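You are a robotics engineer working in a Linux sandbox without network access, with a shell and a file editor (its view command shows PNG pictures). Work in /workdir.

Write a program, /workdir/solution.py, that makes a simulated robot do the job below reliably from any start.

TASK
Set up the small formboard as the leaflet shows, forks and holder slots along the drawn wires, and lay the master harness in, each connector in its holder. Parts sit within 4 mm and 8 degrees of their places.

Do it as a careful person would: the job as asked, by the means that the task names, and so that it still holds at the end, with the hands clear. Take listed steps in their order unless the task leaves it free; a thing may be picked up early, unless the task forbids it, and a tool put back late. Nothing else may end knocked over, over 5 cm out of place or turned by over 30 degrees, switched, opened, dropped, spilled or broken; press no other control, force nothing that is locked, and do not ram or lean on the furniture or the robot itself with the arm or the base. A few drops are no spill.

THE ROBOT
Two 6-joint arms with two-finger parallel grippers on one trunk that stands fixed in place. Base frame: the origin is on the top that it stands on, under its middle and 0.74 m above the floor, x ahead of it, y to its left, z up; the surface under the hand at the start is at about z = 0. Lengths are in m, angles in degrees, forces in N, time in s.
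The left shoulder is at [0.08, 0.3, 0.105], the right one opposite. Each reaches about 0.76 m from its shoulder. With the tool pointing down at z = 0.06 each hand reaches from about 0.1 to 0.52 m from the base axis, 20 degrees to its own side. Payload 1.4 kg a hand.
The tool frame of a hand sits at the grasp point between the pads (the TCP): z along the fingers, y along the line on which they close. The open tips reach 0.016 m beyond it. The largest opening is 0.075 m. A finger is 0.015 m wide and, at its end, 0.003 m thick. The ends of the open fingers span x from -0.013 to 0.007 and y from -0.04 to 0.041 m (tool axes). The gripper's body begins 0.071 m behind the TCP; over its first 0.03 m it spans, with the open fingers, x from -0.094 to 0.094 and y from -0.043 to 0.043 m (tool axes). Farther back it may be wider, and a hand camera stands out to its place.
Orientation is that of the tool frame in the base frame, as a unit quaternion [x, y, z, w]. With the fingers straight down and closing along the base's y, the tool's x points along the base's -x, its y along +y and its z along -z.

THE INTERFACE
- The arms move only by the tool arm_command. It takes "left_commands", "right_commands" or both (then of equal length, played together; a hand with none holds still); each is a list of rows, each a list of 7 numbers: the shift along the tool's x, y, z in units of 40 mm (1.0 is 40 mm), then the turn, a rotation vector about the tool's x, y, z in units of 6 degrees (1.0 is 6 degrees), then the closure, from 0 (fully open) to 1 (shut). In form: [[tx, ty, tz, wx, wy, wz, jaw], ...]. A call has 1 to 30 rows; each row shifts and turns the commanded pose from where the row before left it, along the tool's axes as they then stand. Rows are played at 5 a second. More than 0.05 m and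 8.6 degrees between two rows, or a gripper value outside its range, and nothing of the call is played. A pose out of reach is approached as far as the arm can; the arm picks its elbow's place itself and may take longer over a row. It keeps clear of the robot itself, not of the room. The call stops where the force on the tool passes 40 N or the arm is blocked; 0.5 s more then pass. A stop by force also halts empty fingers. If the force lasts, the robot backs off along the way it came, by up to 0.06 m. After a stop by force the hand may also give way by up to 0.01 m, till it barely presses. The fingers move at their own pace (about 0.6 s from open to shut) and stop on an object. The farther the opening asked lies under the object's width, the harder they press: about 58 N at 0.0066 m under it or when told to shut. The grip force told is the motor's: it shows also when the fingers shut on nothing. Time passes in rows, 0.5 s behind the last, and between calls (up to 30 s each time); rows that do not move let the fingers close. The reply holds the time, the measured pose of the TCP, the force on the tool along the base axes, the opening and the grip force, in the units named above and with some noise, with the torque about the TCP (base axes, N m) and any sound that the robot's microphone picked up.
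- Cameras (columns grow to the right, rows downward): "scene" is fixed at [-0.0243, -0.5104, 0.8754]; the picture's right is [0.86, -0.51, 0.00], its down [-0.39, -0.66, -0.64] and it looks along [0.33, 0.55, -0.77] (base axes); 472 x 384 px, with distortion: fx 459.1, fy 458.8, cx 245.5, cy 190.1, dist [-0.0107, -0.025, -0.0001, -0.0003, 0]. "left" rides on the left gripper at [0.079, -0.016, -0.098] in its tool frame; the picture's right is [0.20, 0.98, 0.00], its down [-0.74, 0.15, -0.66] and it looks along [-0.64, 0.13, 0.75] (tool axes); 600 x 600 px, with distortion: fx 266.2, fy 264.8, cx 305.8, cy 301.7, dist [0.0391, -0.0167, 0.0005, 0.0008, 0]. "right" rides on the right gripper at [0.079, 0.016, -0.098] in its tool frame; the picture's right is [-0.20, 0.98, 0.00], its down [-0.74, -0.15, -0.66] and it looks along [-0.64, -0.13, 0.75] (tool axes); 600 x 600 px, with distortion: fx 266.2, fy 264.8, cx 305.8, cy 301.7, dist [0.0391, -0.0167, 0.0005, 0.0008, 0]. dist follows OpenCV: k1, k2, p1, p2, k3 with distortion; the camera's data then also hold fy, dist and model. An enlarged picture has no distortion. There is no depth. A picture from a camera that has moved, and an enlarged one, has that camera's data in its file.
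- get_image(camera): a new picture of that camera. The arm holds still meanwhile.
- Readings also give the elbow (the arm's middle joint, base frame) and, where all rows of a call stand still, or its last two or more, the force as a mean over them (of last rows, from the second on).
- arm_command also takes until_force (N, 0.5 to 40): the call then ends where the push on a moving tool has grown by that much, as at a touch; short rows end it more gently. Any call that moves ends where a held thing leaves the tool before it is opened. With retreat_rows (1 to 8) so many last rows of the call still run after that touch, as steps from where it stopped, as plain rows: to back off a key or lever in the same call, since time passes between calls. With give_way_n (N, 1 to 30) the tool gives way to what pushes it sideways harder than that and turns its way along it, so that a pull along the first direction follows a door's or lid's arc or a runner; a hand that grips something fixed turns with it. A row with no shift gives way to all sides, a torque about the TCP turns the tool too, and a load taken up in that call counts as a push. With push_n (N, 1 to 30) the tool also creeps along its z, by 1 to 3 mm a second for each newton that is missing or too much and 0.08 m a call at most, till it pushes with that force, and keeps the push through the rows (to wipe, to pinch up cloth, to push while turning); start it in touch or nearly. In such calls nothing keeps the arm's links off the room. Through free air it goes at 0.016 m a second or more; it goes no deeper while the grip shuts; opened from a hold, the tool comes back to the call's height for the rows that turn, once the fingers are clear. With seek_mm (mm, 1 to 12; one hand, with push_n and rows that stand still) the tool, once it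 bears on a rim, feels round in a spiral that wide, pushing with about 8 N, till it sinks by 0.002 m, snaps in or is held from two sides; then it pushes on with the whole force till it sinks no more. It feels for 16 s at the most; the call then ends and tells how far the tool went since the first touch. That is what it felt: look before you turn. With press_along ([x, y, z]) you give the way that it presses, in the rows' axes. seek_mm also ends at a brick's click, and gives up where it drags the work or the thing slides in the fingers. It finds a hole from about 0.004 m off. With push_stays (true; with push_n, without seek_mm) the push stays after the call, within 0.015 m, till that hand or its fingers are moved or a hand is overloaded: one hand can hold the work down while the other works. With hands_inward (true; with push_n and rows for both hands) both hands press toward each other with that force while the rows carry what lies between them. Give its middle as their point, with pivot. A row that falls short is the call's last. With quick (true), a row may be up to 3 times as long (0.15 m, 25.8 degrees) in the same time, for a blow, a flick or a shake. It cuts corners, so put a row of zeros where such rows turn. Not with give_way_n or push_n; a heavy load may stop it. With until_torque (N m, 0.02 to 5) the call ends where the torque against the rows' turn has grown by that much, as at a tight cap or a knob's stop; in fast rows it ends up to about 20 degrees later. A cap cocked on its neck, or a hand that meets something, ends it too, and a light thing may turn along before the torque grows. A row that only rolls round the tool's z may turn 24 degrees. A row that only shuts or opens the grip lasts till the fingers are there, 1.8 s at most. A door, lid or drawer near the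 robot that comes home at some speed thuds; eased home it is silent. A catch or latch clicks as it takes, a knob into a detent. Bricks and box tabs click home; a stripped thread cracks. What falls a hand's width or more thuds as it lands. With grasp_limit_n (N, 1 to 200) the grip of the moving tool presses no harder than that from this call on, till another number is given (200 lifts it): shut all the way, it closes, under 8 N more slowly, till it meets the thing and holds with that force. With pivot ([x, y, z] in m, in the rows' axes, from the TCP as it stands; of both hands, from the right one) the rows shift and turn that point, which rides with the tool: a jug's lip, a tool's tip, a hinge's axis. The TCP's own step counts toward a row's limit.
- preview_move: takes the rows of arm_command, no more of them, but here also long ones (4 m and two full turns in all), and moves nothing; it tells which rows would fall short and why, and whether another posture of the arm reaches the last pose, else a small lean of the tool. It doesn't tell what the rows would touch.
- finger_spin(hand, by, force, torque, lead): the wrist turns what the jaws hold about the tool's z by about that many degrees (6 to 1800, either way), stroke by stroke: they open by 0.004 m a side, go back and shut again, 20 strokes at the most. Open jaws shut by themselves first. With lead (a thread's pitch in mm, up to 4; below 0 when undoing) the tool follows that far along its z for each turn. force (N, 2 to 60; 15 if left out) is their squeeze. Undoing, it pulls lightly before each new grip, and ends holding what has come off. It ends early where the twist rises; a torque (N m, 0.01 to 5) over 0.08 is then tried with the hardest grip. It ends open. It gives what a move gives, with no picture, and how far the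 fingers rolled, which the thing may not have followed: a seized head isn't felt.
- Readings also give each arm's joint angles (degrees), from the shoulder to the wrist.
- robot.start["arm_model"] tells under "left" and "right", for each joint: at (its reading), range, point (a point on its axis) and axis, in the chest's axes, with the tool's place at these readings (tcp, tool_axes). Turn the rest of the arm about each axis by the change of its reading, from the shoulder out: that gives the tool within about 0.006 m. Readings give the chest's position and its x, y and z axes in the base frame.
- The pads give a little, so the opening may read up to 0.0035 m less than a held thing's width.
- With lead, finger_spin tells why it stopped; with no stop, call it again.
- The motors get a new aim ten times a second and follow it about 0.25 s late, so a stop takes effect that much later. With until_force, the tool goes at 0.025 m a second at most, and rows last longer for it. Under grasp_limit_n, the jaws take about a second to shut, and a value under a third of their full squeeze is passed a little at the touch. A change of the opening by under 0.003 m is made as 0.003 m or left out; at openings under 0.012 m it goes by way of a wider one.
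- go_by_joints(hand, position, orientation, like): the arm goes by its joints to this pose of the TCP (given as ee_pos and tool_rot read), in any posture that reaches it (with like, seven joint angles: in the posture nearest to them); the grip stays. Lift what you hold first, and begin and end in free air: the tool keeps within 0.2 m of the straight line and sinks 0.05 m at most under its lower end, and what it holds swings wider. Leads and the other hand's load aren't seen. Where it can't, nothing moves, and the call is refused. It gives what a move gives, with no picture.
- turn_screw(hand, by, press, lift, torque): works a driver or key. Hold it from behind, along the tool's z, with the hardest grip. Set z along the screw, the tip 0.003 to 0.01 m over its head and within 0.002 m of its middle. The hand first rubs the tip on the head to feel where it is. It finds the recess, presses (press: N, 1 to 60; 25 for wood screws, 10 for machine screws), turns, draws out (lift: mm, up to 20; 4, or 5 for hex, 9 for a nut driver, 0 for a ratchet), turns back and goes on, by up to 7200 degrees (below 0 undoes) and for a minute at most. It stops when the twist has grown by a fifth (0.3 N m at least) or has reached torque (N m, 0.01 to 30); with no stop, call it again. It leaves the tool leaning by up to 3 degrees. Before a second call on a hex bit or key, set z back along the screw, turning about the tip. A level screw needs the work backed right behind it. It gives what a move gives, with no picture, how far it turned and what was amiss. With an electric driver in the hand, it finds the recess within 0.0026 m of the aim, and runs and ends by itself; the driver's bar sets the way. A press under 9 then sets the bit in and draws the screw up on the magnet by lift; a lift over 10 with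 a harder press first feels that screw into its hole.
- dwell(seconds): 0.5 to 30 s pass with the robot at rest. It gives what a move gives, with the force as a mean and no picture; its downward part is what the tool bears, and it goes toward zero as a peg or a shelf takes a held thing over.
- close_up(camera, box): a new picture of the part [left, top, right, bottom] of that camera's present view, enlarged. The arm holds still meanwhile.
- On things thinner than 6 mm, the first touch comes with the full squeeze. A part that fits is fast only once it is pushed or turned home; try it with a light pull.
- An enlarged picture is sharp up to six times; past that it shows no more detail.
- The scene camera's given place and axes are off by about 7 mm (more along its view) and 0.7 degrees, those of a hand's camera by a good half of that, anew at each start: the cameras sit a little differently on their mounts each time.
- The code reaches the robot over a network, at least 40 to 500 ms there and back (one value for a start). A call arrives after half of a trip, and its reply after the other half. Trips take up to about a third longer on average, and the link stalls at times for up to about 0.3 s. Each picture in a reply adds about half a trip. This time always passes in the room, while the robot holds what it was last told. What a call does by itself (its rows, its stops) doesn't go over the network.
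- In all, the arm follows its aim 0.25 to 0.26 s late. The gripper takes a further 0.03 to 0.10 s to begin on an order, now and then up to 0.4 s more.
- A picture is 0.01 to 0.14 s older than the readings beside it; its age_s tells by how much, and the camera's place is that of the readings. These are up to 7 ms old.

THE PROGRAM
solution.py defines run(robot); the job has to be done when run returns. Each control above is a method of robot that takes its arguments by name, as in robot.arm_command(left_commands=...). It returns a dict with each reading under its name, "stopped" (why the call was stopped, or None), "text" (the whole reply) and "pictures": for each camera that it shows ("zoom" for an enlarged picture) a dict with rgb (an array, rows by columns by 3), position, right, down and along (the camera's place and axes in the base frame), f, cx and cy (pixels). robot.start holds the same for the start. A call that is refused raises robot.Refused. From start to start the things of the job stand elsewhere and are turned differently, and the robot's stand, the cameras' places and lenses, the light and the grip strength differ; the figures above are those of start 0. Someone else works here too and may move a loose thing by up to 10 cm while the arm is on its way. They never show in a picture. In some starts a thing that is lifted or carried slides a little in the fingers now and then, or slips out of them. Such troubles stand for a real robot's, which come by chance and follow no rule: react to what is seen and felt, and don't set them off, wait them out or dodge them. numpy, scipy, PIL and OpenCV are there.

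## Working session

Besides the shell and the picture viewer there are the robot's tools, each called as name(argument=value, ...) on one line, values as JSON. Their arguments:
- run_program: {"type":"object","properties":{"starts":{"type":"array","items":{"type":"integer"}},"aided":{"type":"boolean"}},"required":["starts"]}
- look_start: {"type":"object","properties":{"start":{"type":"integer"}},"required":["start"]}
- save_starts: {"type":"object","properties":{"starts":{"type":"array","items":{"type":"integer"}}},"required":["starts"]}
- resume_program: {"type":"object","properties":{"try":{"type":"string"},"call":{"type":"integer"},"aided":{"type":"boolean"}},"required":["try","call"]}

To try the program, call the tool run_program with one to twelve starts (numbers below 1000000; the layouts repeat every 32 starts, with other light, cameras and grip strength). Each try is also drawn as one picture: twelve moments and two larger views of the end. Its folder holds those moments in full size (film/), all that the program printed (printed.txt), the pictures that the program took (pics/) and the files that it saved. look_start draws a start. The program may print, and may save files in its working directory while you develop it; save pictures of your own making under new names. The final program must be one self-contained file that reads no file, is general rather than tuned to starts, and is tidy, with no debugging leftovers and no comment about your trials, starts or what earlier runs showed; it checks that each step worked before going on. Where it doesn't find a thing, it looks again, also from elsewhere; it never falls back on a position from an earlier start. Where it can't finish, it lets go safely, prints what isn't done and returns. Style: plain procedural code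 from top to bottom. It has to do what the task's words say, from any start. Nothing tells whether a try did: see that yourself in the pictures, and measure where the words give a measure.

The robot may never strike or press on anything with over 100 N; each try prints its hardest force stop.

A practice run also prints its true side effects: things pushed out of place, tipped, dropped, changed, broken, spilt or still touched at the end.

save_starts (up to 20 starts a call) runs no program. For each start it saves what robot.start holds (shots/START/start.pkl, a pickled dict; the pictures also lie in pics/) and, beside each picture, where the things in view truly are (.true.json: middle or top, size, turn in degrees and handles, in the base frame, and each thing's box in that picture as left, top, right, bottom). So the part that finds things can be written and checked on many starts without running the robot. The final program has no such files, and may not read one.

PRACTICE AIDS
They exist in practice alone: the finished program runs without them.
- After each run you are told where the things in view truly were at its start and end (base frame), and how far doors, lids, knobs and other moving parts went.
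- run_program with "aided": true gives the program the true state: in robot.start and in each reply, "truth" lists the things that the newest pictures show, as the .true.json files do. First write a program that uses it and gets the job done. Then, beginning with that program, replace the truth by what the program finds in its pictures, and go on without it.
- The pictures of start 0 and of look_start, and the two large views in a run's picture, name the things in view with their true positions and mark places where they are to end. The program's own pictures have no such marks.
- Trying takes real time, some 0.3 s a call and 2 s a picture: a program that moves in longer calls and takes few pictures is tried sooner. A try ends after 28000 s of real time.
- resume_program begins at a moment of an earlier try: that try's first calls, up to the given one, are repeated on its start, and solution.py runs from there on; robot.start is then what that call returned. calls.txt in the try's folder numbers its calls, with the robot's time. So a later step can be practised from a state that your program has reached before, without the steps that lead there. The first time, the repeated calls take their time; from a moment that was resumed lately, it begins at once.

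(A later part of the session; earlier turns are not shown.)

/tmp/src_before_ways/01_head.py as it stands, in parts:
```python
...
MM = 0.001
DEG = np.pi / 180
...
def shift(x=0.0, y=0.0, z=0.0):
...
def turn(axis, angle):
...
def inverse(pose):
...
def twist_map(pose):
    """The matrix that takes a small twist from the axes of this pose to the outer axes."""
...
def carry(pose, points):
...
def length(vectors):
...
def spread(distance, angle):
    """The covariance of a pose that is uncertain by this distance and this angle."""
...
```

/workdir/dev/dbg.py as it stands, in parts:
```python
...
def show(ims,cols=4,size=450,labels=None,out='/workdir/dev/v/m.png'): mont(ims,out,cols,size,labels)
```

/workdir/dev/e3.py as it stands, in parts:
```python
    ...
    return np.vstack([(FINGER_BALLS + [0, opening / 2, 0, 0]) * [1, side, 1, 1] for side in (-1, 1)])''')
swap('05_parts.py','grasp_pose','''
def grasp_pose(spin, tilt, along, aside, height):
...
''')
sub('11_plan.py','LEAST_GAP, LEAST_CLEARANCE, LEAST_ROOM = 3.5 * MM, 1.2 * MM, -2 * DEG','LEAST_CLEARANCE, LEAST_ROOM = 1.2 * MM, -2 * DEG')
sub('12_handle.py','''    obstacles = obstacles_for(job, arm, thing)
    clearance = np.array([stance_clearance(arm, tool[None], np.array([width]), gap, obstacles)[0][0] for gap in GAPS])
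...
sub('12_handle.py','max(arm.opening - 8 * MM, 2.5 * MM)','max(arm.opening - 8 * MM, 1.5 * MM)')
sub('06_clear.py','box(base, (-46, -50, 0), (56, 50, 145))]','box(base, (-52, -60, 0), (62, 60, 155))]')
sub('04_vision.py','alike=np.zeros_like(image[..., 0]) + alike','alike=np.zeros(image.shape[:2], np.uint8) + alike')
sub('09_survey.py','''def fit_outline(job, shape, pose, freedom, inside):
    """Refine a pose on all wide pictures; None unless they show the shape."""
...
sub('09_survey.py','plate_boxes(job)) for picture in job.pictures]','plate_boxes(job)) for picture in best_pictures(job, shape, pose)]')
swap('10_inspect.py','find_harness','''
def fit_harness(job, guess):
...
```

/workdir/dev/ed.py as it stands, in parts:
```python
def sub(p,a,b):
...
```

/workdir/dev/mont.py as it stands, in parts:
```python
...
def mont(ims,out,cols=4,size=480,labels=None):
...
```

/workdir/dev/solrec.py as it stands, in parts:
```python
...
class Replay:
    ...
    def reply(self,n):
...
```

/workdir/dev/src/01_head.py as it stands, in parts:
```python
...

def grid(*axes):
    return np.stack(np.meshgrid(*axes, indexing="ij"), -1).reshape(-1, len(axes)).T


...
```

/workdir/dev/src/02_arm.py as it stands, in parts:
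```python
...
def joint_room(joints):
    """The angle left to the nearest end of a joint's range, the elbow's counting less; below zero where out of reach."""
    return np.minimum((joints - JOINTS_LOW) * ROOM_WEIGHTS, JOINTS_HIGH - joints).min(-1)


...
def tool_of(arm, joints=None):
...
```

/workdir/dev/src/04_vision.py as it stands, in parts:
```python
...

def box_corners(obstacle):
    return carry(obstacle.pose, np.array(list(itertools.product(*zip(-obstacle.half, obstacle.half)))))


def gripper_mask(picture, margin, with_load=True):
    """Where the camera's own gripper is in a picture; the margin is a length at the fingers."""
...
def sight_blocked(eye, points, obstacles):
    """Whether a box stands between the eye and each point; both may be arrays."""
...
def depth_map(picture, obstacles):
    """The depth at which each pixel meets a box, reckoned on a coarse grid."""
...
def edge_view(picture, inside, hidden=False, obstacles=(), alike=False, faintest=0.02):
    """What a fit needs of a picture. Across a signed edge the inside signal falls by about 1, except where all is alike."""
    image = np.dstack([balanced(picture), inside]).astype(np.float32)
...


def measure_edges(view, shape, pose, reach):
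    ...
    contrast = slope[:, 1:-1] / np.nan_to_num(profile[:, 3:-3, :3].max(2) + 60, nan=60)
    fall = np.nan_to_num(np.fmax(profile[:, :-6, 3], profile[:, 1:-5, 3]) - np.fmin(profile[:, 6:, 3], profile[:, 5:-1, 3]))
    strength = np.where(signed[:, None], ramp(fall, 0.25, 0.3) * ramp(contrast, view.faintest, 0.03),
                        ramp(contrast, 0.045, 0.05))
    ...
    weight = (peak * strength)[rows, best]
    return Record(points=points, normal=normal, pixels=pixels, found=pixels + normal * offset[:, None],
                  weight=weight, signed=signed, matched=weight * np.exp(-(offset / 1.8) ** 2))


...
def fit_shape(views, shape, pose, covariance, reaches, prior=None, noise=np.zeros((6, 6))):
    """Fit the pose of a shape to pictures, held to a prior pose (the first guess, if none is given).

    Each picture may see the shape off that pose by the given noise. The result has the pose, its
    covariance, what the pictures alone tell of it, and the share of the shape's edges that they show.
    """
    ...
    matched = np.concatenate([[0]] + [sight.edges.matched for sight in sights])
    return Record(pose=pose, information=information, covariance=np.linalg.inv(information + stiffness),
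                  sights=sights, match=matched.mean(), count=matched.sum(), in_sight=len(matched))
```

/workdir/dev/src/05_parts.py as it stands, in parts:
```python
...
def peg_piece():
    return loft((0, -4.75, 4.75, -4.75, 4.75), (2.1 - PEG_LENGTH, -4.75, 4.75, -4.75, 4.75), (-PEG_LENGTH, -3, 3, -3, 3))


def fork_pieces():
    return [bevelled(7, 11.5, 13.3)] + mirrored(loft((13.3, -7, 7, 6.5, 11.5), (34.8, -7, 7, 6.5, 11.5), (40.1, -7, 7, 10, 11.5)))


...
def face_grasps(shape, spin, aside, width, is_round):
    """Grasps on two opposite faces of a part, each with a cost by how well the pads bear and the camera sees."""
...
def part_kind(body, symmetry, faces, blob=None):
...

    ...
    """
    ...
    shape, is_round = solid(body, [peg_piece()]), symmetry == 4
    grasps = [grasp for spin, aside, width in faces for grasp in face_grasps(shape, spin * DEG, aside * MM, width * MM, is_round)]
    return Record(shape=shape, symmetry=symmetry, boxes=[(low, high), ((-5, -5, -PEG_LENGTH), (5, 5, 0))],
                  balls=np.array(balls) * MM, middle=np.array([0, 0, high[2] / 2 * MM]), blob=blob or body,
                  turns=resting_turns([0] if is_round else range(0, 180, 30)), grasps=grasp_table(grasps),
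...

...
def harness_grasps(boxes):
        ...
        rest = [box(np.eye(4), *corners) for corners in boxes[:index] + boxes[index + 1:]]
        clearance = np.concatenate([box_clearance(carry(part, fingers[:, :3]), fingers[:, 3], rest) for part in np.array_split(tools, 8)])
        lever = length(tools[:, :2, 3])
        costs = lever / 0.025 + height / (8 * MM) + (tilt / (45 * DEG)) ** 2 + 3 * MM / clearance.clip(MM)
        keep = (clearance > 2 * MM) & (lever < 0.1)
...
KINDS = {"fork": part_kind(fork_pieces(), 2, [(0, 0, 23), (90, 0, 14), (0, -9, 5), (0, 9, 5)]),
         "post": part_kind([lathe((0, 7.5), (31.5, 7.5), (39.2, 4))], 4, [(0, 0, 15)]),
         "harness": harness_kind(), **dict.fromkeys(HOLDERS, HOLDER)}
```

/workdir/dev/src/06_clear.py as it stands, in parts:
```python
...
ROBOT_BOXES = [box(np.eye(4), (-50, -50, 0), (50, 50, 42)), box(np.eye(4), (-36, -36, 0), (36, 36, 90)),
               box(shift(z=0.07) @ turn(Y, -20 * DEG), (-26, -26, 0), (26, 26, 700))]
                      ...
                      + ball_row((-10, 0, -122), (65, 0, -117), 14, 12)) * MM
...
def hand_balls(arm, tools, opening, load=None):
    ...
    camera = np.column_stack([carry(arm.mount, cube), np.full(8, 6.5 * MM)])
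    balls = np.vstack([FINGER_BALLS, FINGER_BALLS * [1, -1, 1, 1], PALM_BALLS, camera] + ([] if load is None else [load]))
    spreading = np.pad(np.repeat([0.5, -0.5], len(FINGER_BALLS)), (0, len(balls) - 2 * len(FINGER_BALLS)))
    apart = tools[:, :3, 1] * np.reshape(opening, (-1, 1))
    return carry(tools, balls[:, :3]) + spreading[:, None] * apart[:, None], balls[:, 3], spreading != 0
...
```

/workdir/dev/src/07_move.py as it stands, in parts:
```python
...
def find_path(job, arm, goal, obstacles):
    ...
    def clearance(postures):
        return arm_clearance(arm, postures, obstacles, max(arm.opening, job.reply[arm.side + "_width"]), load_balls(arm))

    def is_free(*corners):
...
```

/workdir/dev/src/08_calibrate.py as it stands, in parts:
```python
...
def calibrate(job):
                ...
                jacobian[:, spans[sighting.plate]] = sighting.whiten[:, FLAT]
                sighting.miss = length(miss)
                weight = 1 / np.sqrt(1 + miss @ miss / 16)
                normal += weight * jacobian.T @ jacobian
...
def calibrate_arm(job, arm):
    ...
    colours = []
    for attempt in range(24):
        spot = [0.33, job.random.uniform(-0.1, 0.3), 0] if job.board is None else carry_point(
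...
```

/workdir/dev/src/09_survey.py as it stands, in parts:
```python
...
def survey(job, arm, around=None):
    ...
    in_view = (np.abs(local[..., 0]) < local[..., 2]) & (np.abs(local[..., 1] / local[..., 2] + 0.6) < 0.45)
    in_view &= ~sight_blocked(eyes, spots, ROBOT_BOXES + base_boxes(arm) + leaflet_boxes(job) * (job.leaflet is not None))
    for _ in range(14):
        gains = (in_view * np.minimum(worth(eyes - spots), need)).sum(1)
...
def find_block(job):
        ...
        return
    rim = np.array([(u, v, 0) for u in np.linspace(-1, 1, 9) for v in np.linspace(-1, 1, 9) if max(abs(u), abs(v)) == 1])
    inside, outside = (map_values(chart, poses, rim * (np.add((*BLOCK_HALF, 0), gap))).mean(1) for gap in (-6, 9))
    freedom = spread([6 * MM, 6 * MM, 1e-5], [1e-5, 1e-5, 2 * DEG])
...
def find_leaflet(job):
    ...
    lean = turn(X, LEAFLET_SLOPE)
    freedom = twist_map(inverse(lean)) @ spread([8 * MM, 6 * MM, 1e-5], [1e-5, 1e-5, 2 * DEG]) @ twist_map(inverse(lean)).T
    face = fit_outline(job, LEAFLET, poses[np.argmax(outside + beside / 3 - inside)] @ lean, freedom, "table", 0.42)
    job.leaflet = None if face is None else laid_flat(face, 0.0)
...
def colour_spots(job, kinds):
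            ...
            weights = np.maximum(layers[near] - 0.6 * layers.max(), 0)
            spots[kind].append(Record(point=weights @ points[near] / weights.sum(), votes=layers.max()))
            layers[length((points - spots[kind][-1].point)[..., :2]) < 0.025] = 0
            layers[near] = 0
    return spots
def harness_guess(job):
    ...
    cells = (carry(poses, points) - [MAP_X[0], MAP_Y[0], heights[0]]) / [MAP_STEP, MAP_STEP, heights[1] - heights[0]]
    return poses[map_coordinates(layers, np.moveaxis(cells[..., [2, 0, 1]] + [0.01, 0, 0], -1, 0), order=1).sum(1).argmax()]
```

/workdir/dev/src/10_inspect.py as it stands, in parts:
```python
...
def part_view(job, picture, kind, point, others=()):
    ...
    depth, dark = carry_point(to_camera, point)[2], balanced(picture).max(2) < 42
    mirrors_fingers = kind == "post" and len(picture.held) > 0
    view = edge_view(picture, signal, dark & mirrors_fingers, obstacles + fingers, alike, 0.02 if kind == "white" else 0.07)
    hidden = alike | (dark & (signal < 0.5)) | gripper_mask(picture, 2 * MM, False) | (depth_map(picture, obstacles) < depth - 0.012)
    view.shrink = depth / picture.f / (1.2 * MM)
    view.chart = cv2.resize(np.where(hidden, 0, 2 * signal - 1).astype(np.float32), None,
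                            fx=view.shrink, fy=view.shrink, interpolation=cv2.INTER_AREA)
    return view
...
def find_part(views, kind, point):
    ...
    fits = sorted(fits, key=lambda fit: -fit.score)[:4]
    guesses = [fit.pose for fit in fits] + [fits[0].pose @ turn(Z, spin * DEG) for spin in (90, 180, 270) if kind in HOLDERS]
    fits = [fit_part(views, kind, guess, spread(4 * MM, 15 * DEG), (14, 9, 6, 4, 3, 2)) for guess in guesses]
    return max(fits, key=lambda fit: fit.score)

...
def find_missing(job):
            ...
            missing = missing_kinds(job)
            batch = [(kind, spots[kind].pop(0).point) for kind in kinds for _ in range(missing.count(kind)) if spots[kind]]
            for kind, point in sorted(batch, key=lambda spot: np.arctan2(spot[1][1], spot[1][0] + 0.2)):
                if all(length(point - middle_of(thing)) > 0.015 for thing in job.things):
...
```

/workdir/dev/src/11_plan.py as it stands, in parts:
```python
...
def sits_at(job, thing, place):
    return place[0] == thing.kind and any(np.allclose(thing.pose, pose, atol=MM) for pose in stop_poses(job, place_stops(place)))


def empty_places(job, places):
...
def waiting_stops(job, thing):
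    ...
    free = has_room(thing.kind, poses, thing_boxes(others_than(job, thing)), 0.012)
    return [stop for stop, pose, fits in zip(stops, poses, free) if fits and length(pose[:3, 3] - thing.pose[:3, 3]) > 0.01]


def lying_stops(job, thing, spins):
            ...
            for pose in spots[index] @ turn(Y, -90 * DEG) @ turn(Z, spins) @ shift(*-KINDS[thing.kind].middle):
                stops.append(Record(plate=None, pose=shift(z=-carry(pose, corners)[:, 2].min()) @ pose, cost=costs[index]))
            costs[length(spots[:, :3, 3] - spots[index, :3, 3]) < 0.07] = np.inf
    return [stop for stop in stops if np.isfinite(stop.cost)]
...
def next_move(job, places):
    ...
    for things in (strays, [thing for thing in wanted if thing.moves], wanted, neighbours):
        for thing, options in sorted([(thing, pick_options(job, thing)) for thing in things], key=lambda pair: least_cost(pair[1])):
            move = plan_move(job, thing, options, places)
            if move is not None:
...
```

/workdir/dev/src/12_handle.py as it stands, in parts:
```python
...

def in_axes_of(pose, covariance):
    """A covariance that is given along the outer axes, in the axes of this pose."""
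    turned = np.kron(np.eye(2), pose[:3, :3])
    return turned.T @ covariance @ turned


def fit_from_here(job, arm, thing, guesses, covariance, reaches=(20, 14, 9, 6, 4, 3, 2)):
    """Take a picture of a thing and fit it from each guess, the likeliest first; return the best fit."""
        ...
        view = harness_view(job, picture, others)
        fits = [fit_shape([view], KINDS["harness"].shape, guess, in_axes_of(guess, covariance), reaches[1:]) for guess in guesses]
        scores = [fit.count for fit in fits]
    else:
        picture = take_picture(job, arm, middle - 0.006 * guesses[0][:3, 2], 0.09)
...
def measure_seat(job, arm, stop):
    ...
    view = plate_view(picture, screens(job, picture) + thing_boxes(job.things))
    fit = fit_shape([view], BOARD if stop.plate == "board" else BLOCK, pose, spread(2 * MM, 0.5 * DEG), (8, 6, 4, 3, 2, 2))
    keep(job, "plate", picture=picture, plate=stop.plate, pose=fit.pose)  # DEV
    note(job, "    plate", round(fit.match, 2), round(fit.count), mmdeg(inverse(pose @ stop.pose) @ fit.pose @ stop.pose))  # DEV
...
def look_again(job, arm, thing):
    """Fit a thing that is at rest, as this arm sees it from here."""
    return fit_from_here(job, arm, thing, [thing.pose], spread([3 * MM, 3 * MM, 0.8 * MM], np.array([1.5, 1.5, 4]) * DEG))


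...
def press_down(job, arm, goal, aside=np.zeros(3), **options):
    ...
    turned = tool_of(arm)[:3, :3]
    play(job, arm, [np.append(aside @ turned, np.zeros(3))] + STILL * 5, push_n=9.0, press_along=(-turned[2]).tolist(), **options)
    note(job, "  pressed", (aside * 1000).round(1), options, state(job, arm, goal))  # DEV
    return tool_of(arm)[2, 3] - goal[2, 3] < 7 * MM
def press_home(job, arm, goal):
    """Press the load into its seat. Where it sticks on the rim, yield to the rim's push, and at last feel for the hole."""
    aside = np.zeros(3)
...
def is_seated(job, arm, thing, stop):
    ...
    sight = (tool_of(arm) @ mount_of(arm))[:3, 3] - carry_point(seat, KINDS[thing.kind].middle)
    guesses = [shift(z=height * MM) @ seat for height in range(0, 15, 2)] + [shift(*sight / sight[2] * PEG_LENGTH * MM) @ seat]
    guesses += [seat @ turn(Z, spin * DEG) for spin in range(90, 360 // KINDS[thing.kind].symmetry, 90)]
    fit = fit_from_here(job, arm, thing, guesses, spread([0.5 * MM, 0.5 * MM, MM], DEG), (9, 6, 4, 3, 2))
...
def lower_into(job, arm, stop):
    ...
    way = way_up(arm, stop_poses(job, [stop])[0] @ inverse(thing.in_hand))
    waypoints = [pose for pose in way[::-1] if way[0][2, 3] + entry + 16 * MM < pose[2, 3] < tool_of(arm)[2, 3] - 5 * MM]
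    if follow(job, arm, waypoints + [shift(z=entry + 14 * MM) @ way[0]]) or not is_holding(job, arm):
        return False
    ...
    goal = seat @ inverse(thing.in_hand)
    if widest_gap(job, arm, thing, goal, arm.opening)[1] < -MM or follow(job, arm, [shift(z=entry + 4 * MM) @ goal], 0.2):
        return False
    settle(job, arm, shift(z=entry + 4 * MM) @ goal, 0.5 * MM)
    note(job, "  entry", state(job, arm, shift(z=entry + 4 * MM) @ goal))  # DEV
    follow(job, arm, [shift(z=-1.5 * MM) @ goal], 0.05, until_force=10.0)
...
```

```bash
cd /workdir/dev; cp -r src src_before_tidy; cat > /tmp/e.py <<'EOF'
from ed import *
sub('02_arm.py','"""The angle left to the nearest end of a joint\'s range, the elbow\'s counting less; below zero where out of reach."""','"""The angle left to the nearest end of a joint\'s range (the elbow\'s counts less); negative out of reach."""')
sub('04_vision.py','"""What a fit needs of a picture. Across a signed edge the inside signal falls by about 1, except where all is alike."""','"""What a fit needs of a picture. Across a signed edge the inside signal falls, except where all is alike."""')
sub('04_vision.py','''    fall = np.nan_to_num(np.fmax(profile[:, :-6, 3], profile[:, 1:-5, 3]) - np.fmin(profile[:, 6:, 3], profile[:, 5:-1, 3]))
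''','''    signal = profile[..., 3]
    fall = np.nan_to_num(np.fmax(signal[:, :-6], signal[:, 1:-5]) - np.fmin(signal[:, 6:], signal[:, 5:-1]))
''')
sub('04_vision.py','''def box_corners(obstacle):
    return carry(obstacle.pose, np.array(list(itertools.product(*zip(-obstacle.half, obstacle.half)))))


''','')
sub('04_vision.py','''    return Record(points=points, normal=normal, pixels=pixels, found=pixels + normal * offset[:, None],
                  weight=weight, signed=signed, matched=weight * np.exp(-(offset / 1.8) ** 2))''','''    return Record(points=points, normal=normal, found=pixels + normal * offset[:, None],
                  pixels=pixels,  # DEV
                  weight=weight, signed=signed, matched=weight * np.exp(-(offset / 1.8) ** 2))''')
sub('04_vision.py','''    Each picture may see the shape off that pose by the given noise. The result has the pose, its
    covariance, what the pictures alone tell of it, and the share of the shape's edges that they show.''','''    Each picture may see the shape off that pose by the given noise. The result has the pose,
    what the pictures alone tell of it, and the share of the shape's edges that they show.''')
sub('04_vision.py','''    return Record(pose=pose, information=information, covariance=np.linalg.inv(information + stiffness),
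                  sights=sights, match=matched.mean(), count=matched.sum(), in_sight=len(matched))''','''    return Record(pose=pose, information=information, sights=sights,
                  match=matched.mean(), count=matched.sum(), in_sight=len(matched))''')
sub('05_parts.py','''    return loft((0, -4.75, 4.75, -4.75, 4.75), (2.1 - PEG_LENGTH, -4.75, 4.75, -4.75, 4.75), (-PEG_LENGTH, -3, 3, -3, 3))
''','''    levels = [(0, 4.75), (2.1 - PEG_LENGTH, 4.75), (-PEG_LENGTH, 3)]
    return loft(*[(z, -half, half, -half, half) for z, half in levels])
''')
sub('05_parts.py','''    return [bevelled(7, 11.5, 13.3)] + mirrored(loft((13.3, -7, 7, 6.5, 11.5), (34.8, -7, 7, 6.5, 11.5), (40.1, -7, 7, 10, 11.5)))
''','''    prong = loft((13.3, -7, 7, 6.5, 11.5), (34.8, -7, 7, 6.5, 11.5), (40.1, -7, 7, 10, 11.5))
    return [bevelled(7, 11.5, 13.3)] + mirrored(prong)
''')
sub('05_parts.py','''    grasps = [grasp for spin, aside, width in faces for grasp in face_grasps(shape, spin * DEG, aside * MM, width * MM, is_round)]
''','''    grasps = [grasp for spin, aside, width in faces
              for grasp in face_grasps(shape, spin * DEG, aside * MM, width * MM, is_round)]
''')
sub('05_parts.py','''        clearance = np.concatenate([box_clearance(carry(part, fingers[:, :3]), fingers[:, 3], rest) for part in np.array_split(tools, 8)])
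''','''        clearance = np.concatenate([box_clearance(carry(part, fingers[:, :3]), fingers[:, 3], rest)
                                    for part in np.array_split(tools, 8)])
''')
sub('06_clear.py','''    balls = np.vstack([FINGER_BALLS, FINGER_BALLS * [1, -1, 1, 1], PALM_BALLS, camera] + ([] if load is None else [load]))
''','''    balls = np.vstack([FINGER_BALLS, FINGER_BALLS * [1, -1, 1, 1], PALM_BALLS, camera]
                      + ([] if load is None else [load]))
''')
sub('07_move.py','''        return arm_clearance(arm, postures, obstacles, max(arm.opening, job.reply[arm.side + "_width"]), load_balls(arm))
''','''        opening = max(arm.opening, job.reply[arm.side + "_width"])
        return arm_clearance(arm, postures, obstacles, opening, load_balls(arm))
''')
sub('08_calibrate.py','    for attempt in range(24):','    for _ in range(24):')
sub('08_calibrate.py','''                sighting.miss = length(miss)
''','''                sighting.miss = length(miss)  # DEV
''')
sub('09_survey.py','''    in_view &= ~sight_blocked(eyes, spots, ROBOT_BOXES + base_boxes(arm) + leaflet_boxes(job) * (job.leaflet is not None))
''','''    leaflet = [] if job.leaflet is None else leaflet_boxes(job)
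    in_view &= ~sight_blocked(eyes, spots, ROBOT_BOXES + base_boxes(arm) + leaflet)
''')
sub('09_survey.py','''    rim = np.array([(u, v, 0) for u in np.linspace(-1, 1, 9) for v in np.linspace(-1, 1, 9) if max(abs(u), abs(v)) == 1])
''','''    steps = np.linspace(-1, 1, 9)
    rim = np.array([(u, v, 0) for u in steps for v in steps if max(abs(u), abs(v)) == 1])
''')
sub('09_survey.py','''    freedom = twist_map(inverse(lean)) @ spread([8 * MM, 6 * MM, 1e-5], [1e-5, 1e-5, 2 * DEG]) @ twist_map(inverse(lean)).T
''','''    freedom = in_axes_of(lean, spread([8 * MM, 6 * MM, 1e-5], [1e-5, 1e-5, 2 * DEG]))
''')
sub('12_handle.py','''def in_axes_of(pose, covariance):
    """A covariance that is given along the outer axes, in the axes of this pose."""
    turned = np.kron(np.eye(2), pose[:3, :3])
    return turned.T @ covariance @ turned


''','')
sub('01_head.py','''def grid(*axes):''','''def in_axes_of(pose, covariance):
    """A covariance that is given along the outer axes, in the axes of this pose."""
    turned = np.kron(np.eye(2), pose[:3, :3])
    return turned.T @ covariance @ turned


def grid(*axes):''')
sub('09_survey.py','''    return poses[map_coordinates(layers, np.moveaxis(cells[..., [2, 0, 1]] + [0.01, 0, 0], -1, 0), order=1).sum(1).argmax()]
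''','''    covered = map_coordinates(layers, np.moveaxis(cells[..., [2, 0, 1]] + [0.01, 0, 0], -1, 0), order=1)
    return poses[covered.sum(1).argmax()]
''')
sub('09_survey.py','''            spots[kind].append(Record(point=weights @ points[near] / weights.sum(), votes=layers.max()))
            layers[length((points - spots[kind][-1].point)[..., :2]) < 0.025] = 0
''','''            spots[kind].append(weights @ points[near] / weights.sum())
            layers[length((points - spots[kind][-1])[..., :2]) < 0.025] = 0
''')
sub('10_inspect.py','''            batch = [(kind, spots[kind].pop(0).point) for kind in kinds for _ in range(missing.count(kind)) if spots[kind]]
''','''            batch = [(kind, spots[kind].pop(0)) for kind in kinds for _ in range(missing.count(kind)) if spots[kind]]
''')
sub('10_inspect.py','''    mirrors_fingers = kind == "post" and len(picture.held) > 0
    view = edge_view(picture, signal, dark & mirrors_fingers, obstacles + fingers, alike, 0.02 if kind == "white" else 0.07)
    hidden = alike | (dark & (signal < 0.5)) | gripper_mask(picture, 2 * MM, False) | (depth_map(picture, obstacles) < depth - 0.012)
''','''    mirrors_fingers = kind == "post" and len(picture.held) > 0
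    faintest = 0.02 if kind == "white" else 0.07
    view = edge_view(picture, signal, dark & mirrors_fingers, obstacles + fingers, alike, faintest)
    hidden = alike | (dark & (signal < 0.5)) | gripper_mask(picture, 2 * MM, False)
    hidden |= depth_map(picture, obstacles) < depth - 0.012
''')
sub('10_inspect.py','''    guesses = [fit.pose for fit in fits] + [fits[0].pose @ turn(Z, spin * DEG) for spin in (90, 180, 270) if kind in HOLDERS]
''','''    guesses = [fit.pose for fit in fits]
    guesses += [fits[0].pose @ turn(Z, spin * DEG) for spin in (90, 180, 270) if kind in HOLDERS]
''')
sub('11_plan.py','''    return place[0] == thing.kind and any(np.allclose(thing.pose, pose, atol=MM) for pose in stop_poses(job, place_stops(place)))
''','''    return place[0] == thing.kind and any(np.allclose(thing.pose, pose, atol=MM)
                                          for pose in stop_poses(job, place_stops(place)))
''')
sub('11_plan.py','''    return [stop for stop, pose, fits in zip(stops, poses, free) if fits and length(pose[:3, 3] - thing.pose[:3, 3]) > 0.01]
''','''    free &= length(poses[:, :3, 3] - thing.pose[:3, 3]) > 0.01
    return list(itertools.compress(stops, free))
''')
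sub('11_plan.py','''                stops.append(Record(plate=None, pose=shift(z=-carry(pose, corners)[:, 2].min()) @ pose, cost=costs[index]))
''','''                lying = shift(z=-carry(pose, corners)[:, 2].min()) @ pose
                stops.append(Record(plate=None, pose=lying, cost=costs[index]))
''')
sub('11_plan.py','''        for thing, options in sorted([(thing, pick_options(job, thing)) for thing in things], key=lambda pair: least_cost(pair[1])):
''','''        choices = [(thing, pick_options(job, thing)) for thing in things]
        for thing, options in sorted(choices, key=lambda choice: least_cost(choice[1])):
''')
sub('12_handle.py','''        fits = [fit_shape([view], KINDS["harness"].shape, guess, in_axes_of(guess, covariance), reaches[1:]) for guess in guesses]
''','''        fits = [fit_shape([view], KINDS["harness"].shape, guess, in_axes_of(guess, covariance), reaches[1:])
                for guess in guesses]
''')
sub('12_handle.py','''    fit = fit_shape([view], BOARD if stop.plate == "board" else BLOCK, pose, spread(2 * MM, 0.5 * DEG), (8, 6, 4, 3, 2, 2))
''','''    shape = BOARD if stop.plate == "board" else BLOCK
    fit = fit_shape([view], shape, pose, spread(2 * MM, 0.5 * DEG), (8, 6, 4, 3, 2, 2))
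''')
sub('12_handle.py','''    return fit_from_here(job, arm, thing, [thing.pose], spread([3 * MM, 3 * MM, 0.8 * MM], np.array([1.5, 1.5, 4]) * DEG))
''','''    covariance = spread([3 * MM, 3 * MM, 0.8 * MM], np.array([1.5, 1.5, 4]) * DEG)
    return fit_from_here(job, arm, thing, [thing.pose], covariance)
''')
sub('12_handle.py','''    play(job, arm, [np.append(aside @ turned, np.zeros(3))] + STILL * 5, push_n=9.0, press_along=(-turned[2]).tolist(), **options)
''','''    rows = [np.append(aside @ turned, np.zeros(3))] + STILL * 5
    play(job, arm, rows, push_n=9.0, press_along=(-turned[2]).tolist(), **options)
''')
sub('12_handle.py','"""Press the load into its seat. Where it sticks on the rim, yield to the rim\'s push, and at last feel for the hole."""','"""Press the load into its seat. Where it sticks, yield to the rim\'s push, and at last feel for the hole."""')
sub('12_handle.py','''    guesses = [shift(z=height * MM) @ seat for height in range(0, 15, 2)] + [shift(*sight / sight[2] * PEG_LENGTH * MM) @ seat]
''','''    beside_hole = shift(*sight / sight[2] * PEG_LENGTH * MM) @ seat
    guesses = [shift(z=height * MM) @ seat for height in range(0, 15, 2)] + [beside_hole]
''')
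sub('12_handle.py','''    waypoints = [pose for pose in way[::-1] if way[0][2, 3] + entry + 16 * MM < pose[2, 3] < tool_of(arm)[2, 3] - 5 * MM]
''','''    lowest, highest = way[0][2, 3] + entry + 16 * MM, tool_of(arm)[2, 3] - 5 * MM
    waypoints = [pose for pose in way[::-1] if lowest < pose[2, 3] < highest]
''')
sub('12_handle.py','''    if widest_gap(job, arm, thing, goal, arm.opening)[1] < -MM or follow(job, arm, [shift(z=entry + 4 * MM) @ goal], 0.2):
        return False
    settle(job, arm, shift(z=entry + 4 * MM) @ goal, 0.5 * MM)
''','''    above = shift(z=entry + 4 * MM) @ goal
    if widest_gap(job, arm, thing, goal, arm.opening)[1] < -MM or follow(job, arm, [above], 0.2):
        return False
    settle(job, arm, above, 0.5 * MM)
''')
EOF
PYTHONPATH=. python3 /tmp/e.py; python3 build.py final; awk 'length>120{print FNR": "$0}' /workdir/solution.py; cat plansim.py | head -30; python3 - <<'EOF'
exec(open('/workdir/dev/dbg.py').read())
lean=turn(X,LEAFLET_SLOPE); S=spread([8 * MM, 6 * MM, 1e-5], [1e-5, 1e-5, 2 * DEG])
print(np.abs(twist_map(inverse(lean)) @ S @ twist_map(inverse(lean)).T-in_axes_of(lean,S)).max())
EOF
```

```text
import sys; args=sys.argv[1:]
exec(open('/workdir/dev/dbg.py').read())
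verbose='-v' in args
for run in [p for a in args if a!='-v' for p in sorted(glob.glob('/workdir/runs/'+a))]:
    if not os.path.exists(run+'/job.pkl'): continue
    job=load_job(run+'/job.pkl'); job.robot=Record(n=0,t=0); job.pictures=[]; t=time.time(); log=[]
    for arm in job.arms.values(): arm.joints=PARKED[arm.side]
    for i in range(40):
        places=next_places(job)
        if not places: break
        m=next_move(job,places)
        if m is None: log.append('STUCK '+str([p[0] for p in places])); break
        if verbose or m.cost>4 or m.width<THIN: log.append(describe(job,m))
        m.thing.pose=stop_poses(job,[m.stop])[0]; m.thing.moves+=1
    print(os.path.basename(run),'moves',i,'left',len(empty_places(job,PLACES+[HARNESS_PLACE])),f'{time.time()-t:.0f}s',*['\n    '+l for l in log],flush=True)
0.0
```

run_program(starts=[100,101,102,103,104,105])

```text
start 100: the program ran to its end; ended at 1693 s after 810 calls; force stops 0; side effects: none; picture: runs/023_start100/film.png
truly, at the start (base frame, m): routing fork middle [0.118, -0.169, 0.027], turned -73.0 degrees; routing fork middle [0.318, -0.026, 0.007], turned 6.0 degrees; routing fork middle [0.339, -0.288, 0.027], turned -29.0 degrees; routing fork middle [0.337, -0.333, 0.027], turned -133.0 degrees; routing fork middle [0.134, -0.113, 0.027], turned -95.0 degrees; routing fork middle [0.144, -0.007, 0.027], turned 59.0 degrees; routing fork middle [0.433, -0.028, 0.007], turned -127.0 degrees; corner post middle [0.012, -0.086, 0.027], turned -171.0 degrees; corner post middle [0.536, -0.222, 0.027], turned -110.0 degrees; connector holder middle [0.494, -0.022, 0.02], turned -174.0 degrees; connector holder middle [0.406, -0.135, 0.027], turned -90.0 degrees; connector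 holder middle [0.227, -0.025, 0.02], turned -15.0 degrees; connector holder middle [0.483, 0.267, 0.02], turned -56.0 degrees; connector holder middle [0.224, -0.288, 0.02], turned 37.0 degrees; master harness middle [0.362, 0.624, 0.009], turned -31.0 degrees; fixture block middle [0.35, -0.135, 0.011], turned -90.0 degrees
truly, at the end (base frame, m): routing fork middle [0.368, 0.27, 0.039], turned 0.0 degrees; routing fork middle [0.4, 0.092, 0.039], turned -90.0 degrees; routing fork middle [0.33, 0.088, 0.039], turned 90.0 degrees; routing fork middle [0.33, 0.17, 0.039], turned -90.0 degrees; routing fork middle [0.33, 0.315, 0.039], turned 90.0 degrees; routing fork middle [0.33, 0.235, 0.039], turned 90.0 degrees; routing fork middle [0.26, 0.255, 0.039], turned 90.0 degrees; corner post middle [0.274, 0.214, 0.039], turned 90.0 degrees; corner post middle [0.386, 0.126, 0.039], turned -90.0 degrees; connector holder middle [0.33, 0.36, 0.032], turned 90.0 degrees; connector holder middle [0.33, 0.04, 0.032], turned -90.0 degrees; connector holder middle [0.41, 0.27, 0.032], turned 0.0 degrees; connector holder middle [0.26, 0.305, 0.032], turned 90.0 degrees; connector holder middle [0.4, 0.045, 0.032], turned -90.0 degrees; master harness middle [0.337, 0.199, 0.045], turned -90.0 degrees; fixture block middle [0.35, -0.135, 0.011], turned -90.0 degrees
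The formboard is set up and the harness is laid in.

start 101: the program ran to its end; ended at 1480 s after 737 calls; force stops 0; side effects: none; picture: runs/023_start101/film.png
truly, at the start (base frame, m): routing fork middle [0.143, -0.014, 0.027], turned -3.0 degrees; routing fork middle [0.148, -0.122, 0.027], turned 139.0 degrees; routing fork middle [0.125, -0.179, 0.027], turned 173.0 degrees; routing fork middle [0.592, -0.124, 0.027], turned -21.0 degrees; routing fork middle [0.519, -0.037, 0.015], turned -28.0 degrees; routing fork middle [0.172, -0.217, 0.027], turned -62.0 degrees; routing fork middle [0.469, 0.204, 0.027], turned 89.0 degrees; corner post middle [0.54, -0.11, 0.027], turned 69.0 degrees; corner post middle [0.176, -0.262, 0.027], turned -180.0 degrees; connector holder middle [0.365, -0.031, 0.017], turned 93.0 degrees; connector holder middle [0.481, 0.075, 0.02], turned 8.0 degrees; connector holder middle [0.505, -0.271, 0.02], turned 145.0 degrees; connector holder middle [0.186, -0.05, 0.017], turned -8.0 degrees; connector holder middle [0.441, -0.268, 0.02], turned -129.0 degrees; master harness middle [0.262, 0.622, 0.009], turned -121.0 degrees; fixture block middle [0.35, -0.135, 0.011], turned -90.0 degrees
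truly, at the end (base frame, m): routing fork middle [0.33, 0.235, 0.039], turned -90.0 degrees; routing fork middle [0.33, 0.088, 0.039], turned -90.0 degrees; routing fork middle [0.368, 0.27, 0.039], turned 180.0 degrees; routing fork middle [0.33, 0.17, 0.039], turned -90.0 degrees; routing fork middle [0.4, 0.092, 0.039], turned 90.0 degrees; corner post middle [0.386, 0.126, 0.039], turned 90.0 degrees; connector holder middle [0.33, 0.36, 0.032], turned 90.0 degrees; connector holder middle [0.33, 0.04, 0.032], turned -90.0 degrees; connector holder middle [0.41, 0.27, 0.032], turned 0.0 degrees; connector holder middle [0.4, 0.045, 0.032], turned -90.0 degrees; master harness middle [0.337, 0.199, 0.045], turned -90.0 degrees; fixture block middle [0.35, -0.135, 0.011], turned -90.0 degrees
The formboard is set up and the harness is laid in.

start 102: the program ran to its end; ended at 1604 s after 742 calls; force stops 0; side effects: none; picture: runs/023_start102/film.png
truly, at the start (base frame, m): routing fork middle [0.488, 0.2, 0.015], turned -31.0 degrees; routing fork middle [0.192, 0.027, 0.027], turned 128.0 degrees; routing fork middle [0.534, -0.009, 0.027], turned 113.0 degrees; routing fork middle [0.036, -0.09, 0.027], turned 80.0 degrees; routing fork middle [0.384, -0.307, 0.027], turned 87.0 degrees; routing fork middle [0.534, -0.168, 0.027], turned 172.0 degrees; routing fork middle [0.247, -0.267, 0.007], turned 132.0 degrees; corner post middle [0.156, -0.103, 0.027], turned 59.0 degrees; corner post middle [0.2, -0.284, 0.027], turned -164.0 degrees; connector holder middle [0.362, -0.033, 0.02], turned -54.0 degrees; connector holder middle [0.447, -0.263, 0.02], turned 21.0 degrees; connector holder middle [0.177, -0.063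, 0.019], turned 164.0 degrees; connector holder middle [0.586, -0.082, 0.02], turned 57.0 degrees; connector holder middle [0.108, 0.085, 0.02], turned 101.0 degrees; master harness middle [0.319, 0.586, 0.009], turned -66.0 degrees; fixture block middle [0.35, -0.135, 0.011], turned -90.0 degrees
truly, at the end (base frame, m): routing fork middle [0.368, 0.27, 0.039], turned 0.0 degrees; routing fork middle [0.33, 0.315, 0.039], turned 90.0 degrees; routing fork middle [0.4, 0.092, 0.039], turned 90.0 degrees; routing fork middle [0.33, 0.235, 0.039], turned 90.0 degrees; routing fork middle [0.33, 0.088, 0.039], turned -90.0 degrees; routing fork middle [0.33, 0.17, 0.039], turned -90.0 degrees; routing fork middle [0.26, 0.255, 0.039], turned -90.0 degrees; corner post middle [0.274, 0.214, 0.039], turned 90.0 degrees; corner post middle [0.386, 0.126, 0.039], turned 180.0 degrees; connector holder middle [0.33, 0.36, 0.032], turned 90.0 degrees; connector holder middle [0.33, 0.04, 0.032], turned -90.0 degrees; connector holder middle [0.41, 0.27, 0.032], turned 0.0 degrees; connector holder middle [0.26, 0.305, 0.032], turned 90.0 degrees; connector holder middle [0.4, 0.045, 0.032], turned -90.0 degrees; master harness middle [0.337, 0.201, 0.045], turned -90.0 degrees; fixture block middle [0.35, -0.135, 0.011], turned -90.0 degrees
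The formboard is set up and the harness is laid in.

start 103: the program ran to its end; ended at 1643 s after 776 calls; force stops 0; side effects: none; picture: runs/023_start103/film.png
truly, at the start (base frame, m): routing fork middle [0.312, -0.068, 0.027], turned 163.0 degrees; routing fork middle [0.18, -0.16, 0.027], turned 174.0 degrees; routing fork middle [0.099, -0.17, 0.027], turned 131.0 degrees; routing fork middle [0.414, -0.068, 0.027], turned 165.0 degrees; routing fork middle [0.483, -0.067, 0.027], turned 12.0 degrees; routing fork middle [0.152, -0.071, 0.027], turned 45.0 degrees; corner post middle [0.096, -0.065, 0.027], turned 149.0 degrees; corner post middle [0.526, -0.31, 0.027], turned -24.0 degrees; connector holder middle [0.111, 0.004, 0.02], turned 33.0 degrees; connector holder middle [0.347, -0.306, 0.02], turned -151.0 degrees; connector holder middle [0.481, -0.326, 0.02], turned -104.0 degrees; connector holder middle [0.537, -0.105, 0.02], turned -129.0 degrees; master harness middle [0.352, 0.566, 0.009], turned 112.0 degrees; fixture block middle [0.35, -0.185, 0.011], turned -90.0 degrees; leaflet middle [0.641, 0.153, 0.133], turned -90.0 degrees
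truly, at the end (base frame, m): routing fork middle [0.33, 0.185, 0.039], turned 90.0 degrees; routing fork middle [0.33, 0.038, 0.039], turned -90.0 degrees; routing fork middle [0.26, 0.205, 0.039], turned -90.0 degrees; routing fork middle [0.33, 0.12, 0.039], turned 90.0 degrees; routing fork middle [0.368, 0.22, 0.039], turned 180.0 degrees; routing fork middle [0.4, 0.042, 0.039], turned 91.0 degrees; routing fork middle [0.33, 0.265, 0.039], turned 90.0 degrees; corner post middle [0.274, 0.164, 0.039], turned 90.0 degrees; corner post middle [0.386, 0.076, 0.039], turned 0.0 degrees; connector holder middle [0.33, 0.31, 0.032], turned 90.0 degrees; connector holder middle [0.33, -0.01, 0.032], turned -90.0 degrees; connector holder middle [0.41, 0.22, 0.032], turned 0.0 degrees; connector holder middle [0.26, 0.255, 0.032], turned 90.0 degrees; connector holder middle [0.4, -0.005, 0.032], turned -90.0 degrees; master harness middle [0.335, 0.148, 0.045], turned -90.0 degrees; fixture block middle [0.35, -0.185, 0.011], turned -90.0 degrees
The formboard is set up and the harness is laid in.

start 104: the program ran to its end; ended at 1580 s after 684 calls; force stops 0; side effects: none; picture: runs/023_start104/film.png
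truly, at the start (base frame, m): routing fork middle [0.421, -0.018, 0.027], turned -127.0 degrees; routing fork middle [0.478, -0.273, 0.027], turned 147.0 degrees; routing fork middle [0.101, 0.045, 0.027], turned -43.0 degrees; routing fork middle [0.162, -0.039, 0.027], turned -42.0 degrees; routing fork middle [0.262, -0.288, 0.027], turned -97.0 degrees; routing fork middle [0.112, 0.148, 0.027], turned -157.0 degrees; routing fork middle [0.359, -0.332, 0.027], turned -151.0 degrees; corner post middle [0.087, -0.012, 0.027], turned 85.0 degrees; corner post middle [0.17, -0.079, 0.027], turned 158.0 degrees; connector holder middle [0.606, -0.107, 0.02], turned -26.0 degrees; connector holder middle [0.538, -0.167, 0.02], turned -86.0 degrees; connector holder middle [0.055, -0.089, 0.02], turned -161.0 degrees; connector holder middle [0.338, -0.276, 0.02], turned -129.0 degrees; connector holder middle [0.477, 0.064, 0.02], turned -81.0 degrees; master harness middle [0.433, 0.582, 0.009], turned -2.0 degrees; fixture block middle [0.35, -0.135, 0.011], turned -90.0 degrees
truly, at the end (base frame, m): routing fork middle [0.368, 0.27, 0.039], turned 180.0 degrees; routing fork middle [0.4, 0.092, 0.039], turned -90.0 degrees; routing fork middle [0.33, 0.315, 0.039], turned -90.0 degrees; routing fork middle [0.33, 0.235, 0.039], turned -90.0 degrees; routing fork middle [0.33, 0.088, 0.039], turned -90.0 degrees; routing fork middle [0.33, 0.17, 0.039], turned -90.0 degrees; corner post middle [0.386, 0.126, 0.039], turned -180.0 degrees; corner post middle [0.274, 0.214, 0.039], turned 0.0 degrees; connector holder middle [0.33, 0.36, 0.032], turned 90.0 degrees; connector holder middle [0.33, 0.04, 0.032], turned -90.0 degrees; connector holder middle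 [0.41, 0.27, 0.032], turned 0.0 degrees; connector holder middle [0.26, 0.305, 0.032], turned 90.0 degrees; connector holder middle [0.4, 0.045, 0.032], turned -90.0 degrees; master harness middle [0.336, 0.2, 0.045], turned -90.0 degrees; fixture block middle [0.35, -0.135, 0.011], turned -90.0 degrees
The formboard is set up and the harness is laid in.

start 105: the program ran to its end; ended at 1430 s after 713 calls; force stops 0; side effects: none; picture: runs/023_start105/film.png
truly, at the start (base frame, m): routing fork middle [0.507, 0.197, 0.027], turned 175.0 degrees; routing fork middle [0.107, -0.095, 0.027], turned -45.0 degrees; routing fork middle [0.169, -0.055, 0.027], turned 35.0 degrees; routing fork middle [0.407, -0.023, 0.027], turned -30.0 degrees; routing fork middle [0.491, 0.015, 0.027], turned -29.0 degrees; routing fork middle [0.14, -0.169, 0.027], turned -124.0 degrees; routing fork middle [0.595, -0.147, 0.027], turned -150.0 degrees; corner post middle [0.236, -0.282, 0.027], turned 97.0 degrees; corner post middle [0.147, 0.018, 0.027], turned -108.0 degrees; connector holder middle [0.569, -0.056, 0.02], turned 133.0 degrees; connector holder middle [0.339, -0.32, 0.02], turned 113.0 degrees; connector holder middle [0.407, -0.257, 0.017], turned -10.0 degrees; connector holder middle [0.462, -0.077, 0.027], turned -90.0 degrees; connector holder middle [0.511, -0.286, 0.02], turned 169.0 degrees; master harness middle [0.378, 0.63, 0.009], turned 6.0 degrees; fixture block middle [0.35, -0.135, 0.011], turned -90.0 degrees
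truly, at the end (base frame, m): routing fork middle [0.33, 0.235, 0.039], turned 90.0 degrees; routing fork middle [0.33, 0.088, 0.039], turned -90.0 degrees; routing fork middle [0.33, 0.315, 0.039], turned -90.0 degrees; routing fork middle [0.33, 0.17, 0.039], turned -91.0 degrees; routing fork middle [0.4, 0.092, 0.039], turned -90.0 degrees; routing fork middle [0.368, 0.27, 0.039], turned 0.0 degrees; routing fork middle [0.26, 0.255, 0.039], turned -90.0 degrees; corner post middle [0.274, 0.214, 0.039], turned 90.0 degrees; corner post middle [0.386, 0.126, 0.039], turned 1.0 degrees; connector holder middle [0.33, 0.36, 0.032], turned 90.0 degrees; connector holder middle [0.33, 0.04, 0.032], turned -90.0 degrees; connector holder middle [0.41, 0.27, 0.032], turned 0.0 degrees; connector holder middle [0.26, 0.305, 0.032], turned 90.0 degrees; connector holder middle [0.4, 0.045, 0.032], turned -90.0 degrees; master harness middle [0.337, 0.201, 0.045], turned -90.0 degrees; fixture block middle [0.35, -0.135, 0.011], turned -90.0 degrees
The formboard is set up and the harness is laid in.
```

```bash
cd /workdir/dev; cp /workdir/solution.py /workdir/dev/final_v1.py; cat > lastpics.py <<'EOF'
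import sys,glob,cv2,os
sys.path.insert(0,'/workdir/dev')
from mont import mont
ims=[];labels=[]
N=int(sys.argv[1])
for run in sys.argv[2:]:
    fs=sorted(glob.glob(f'/workdir/runs/{run}/pics/*_zoom.png'),key=lambda f:int(os.path.basename(f).split('_')[0]))
    for f in fs[-N:]: ims.append(cv2.imread(f)); labels.append(run+' '+os.path.basename(f)[:4])
mont(ims,'/workdir/dev/v/m.png',N,1500//N if N>2 else 600,labels)
EOF
python3 lastpics.py 3 023_start101 023_start104; ls ../runs/023_start101
```

```text
calls.txt
film
film.png
pics
printed.txt
solution.py
```

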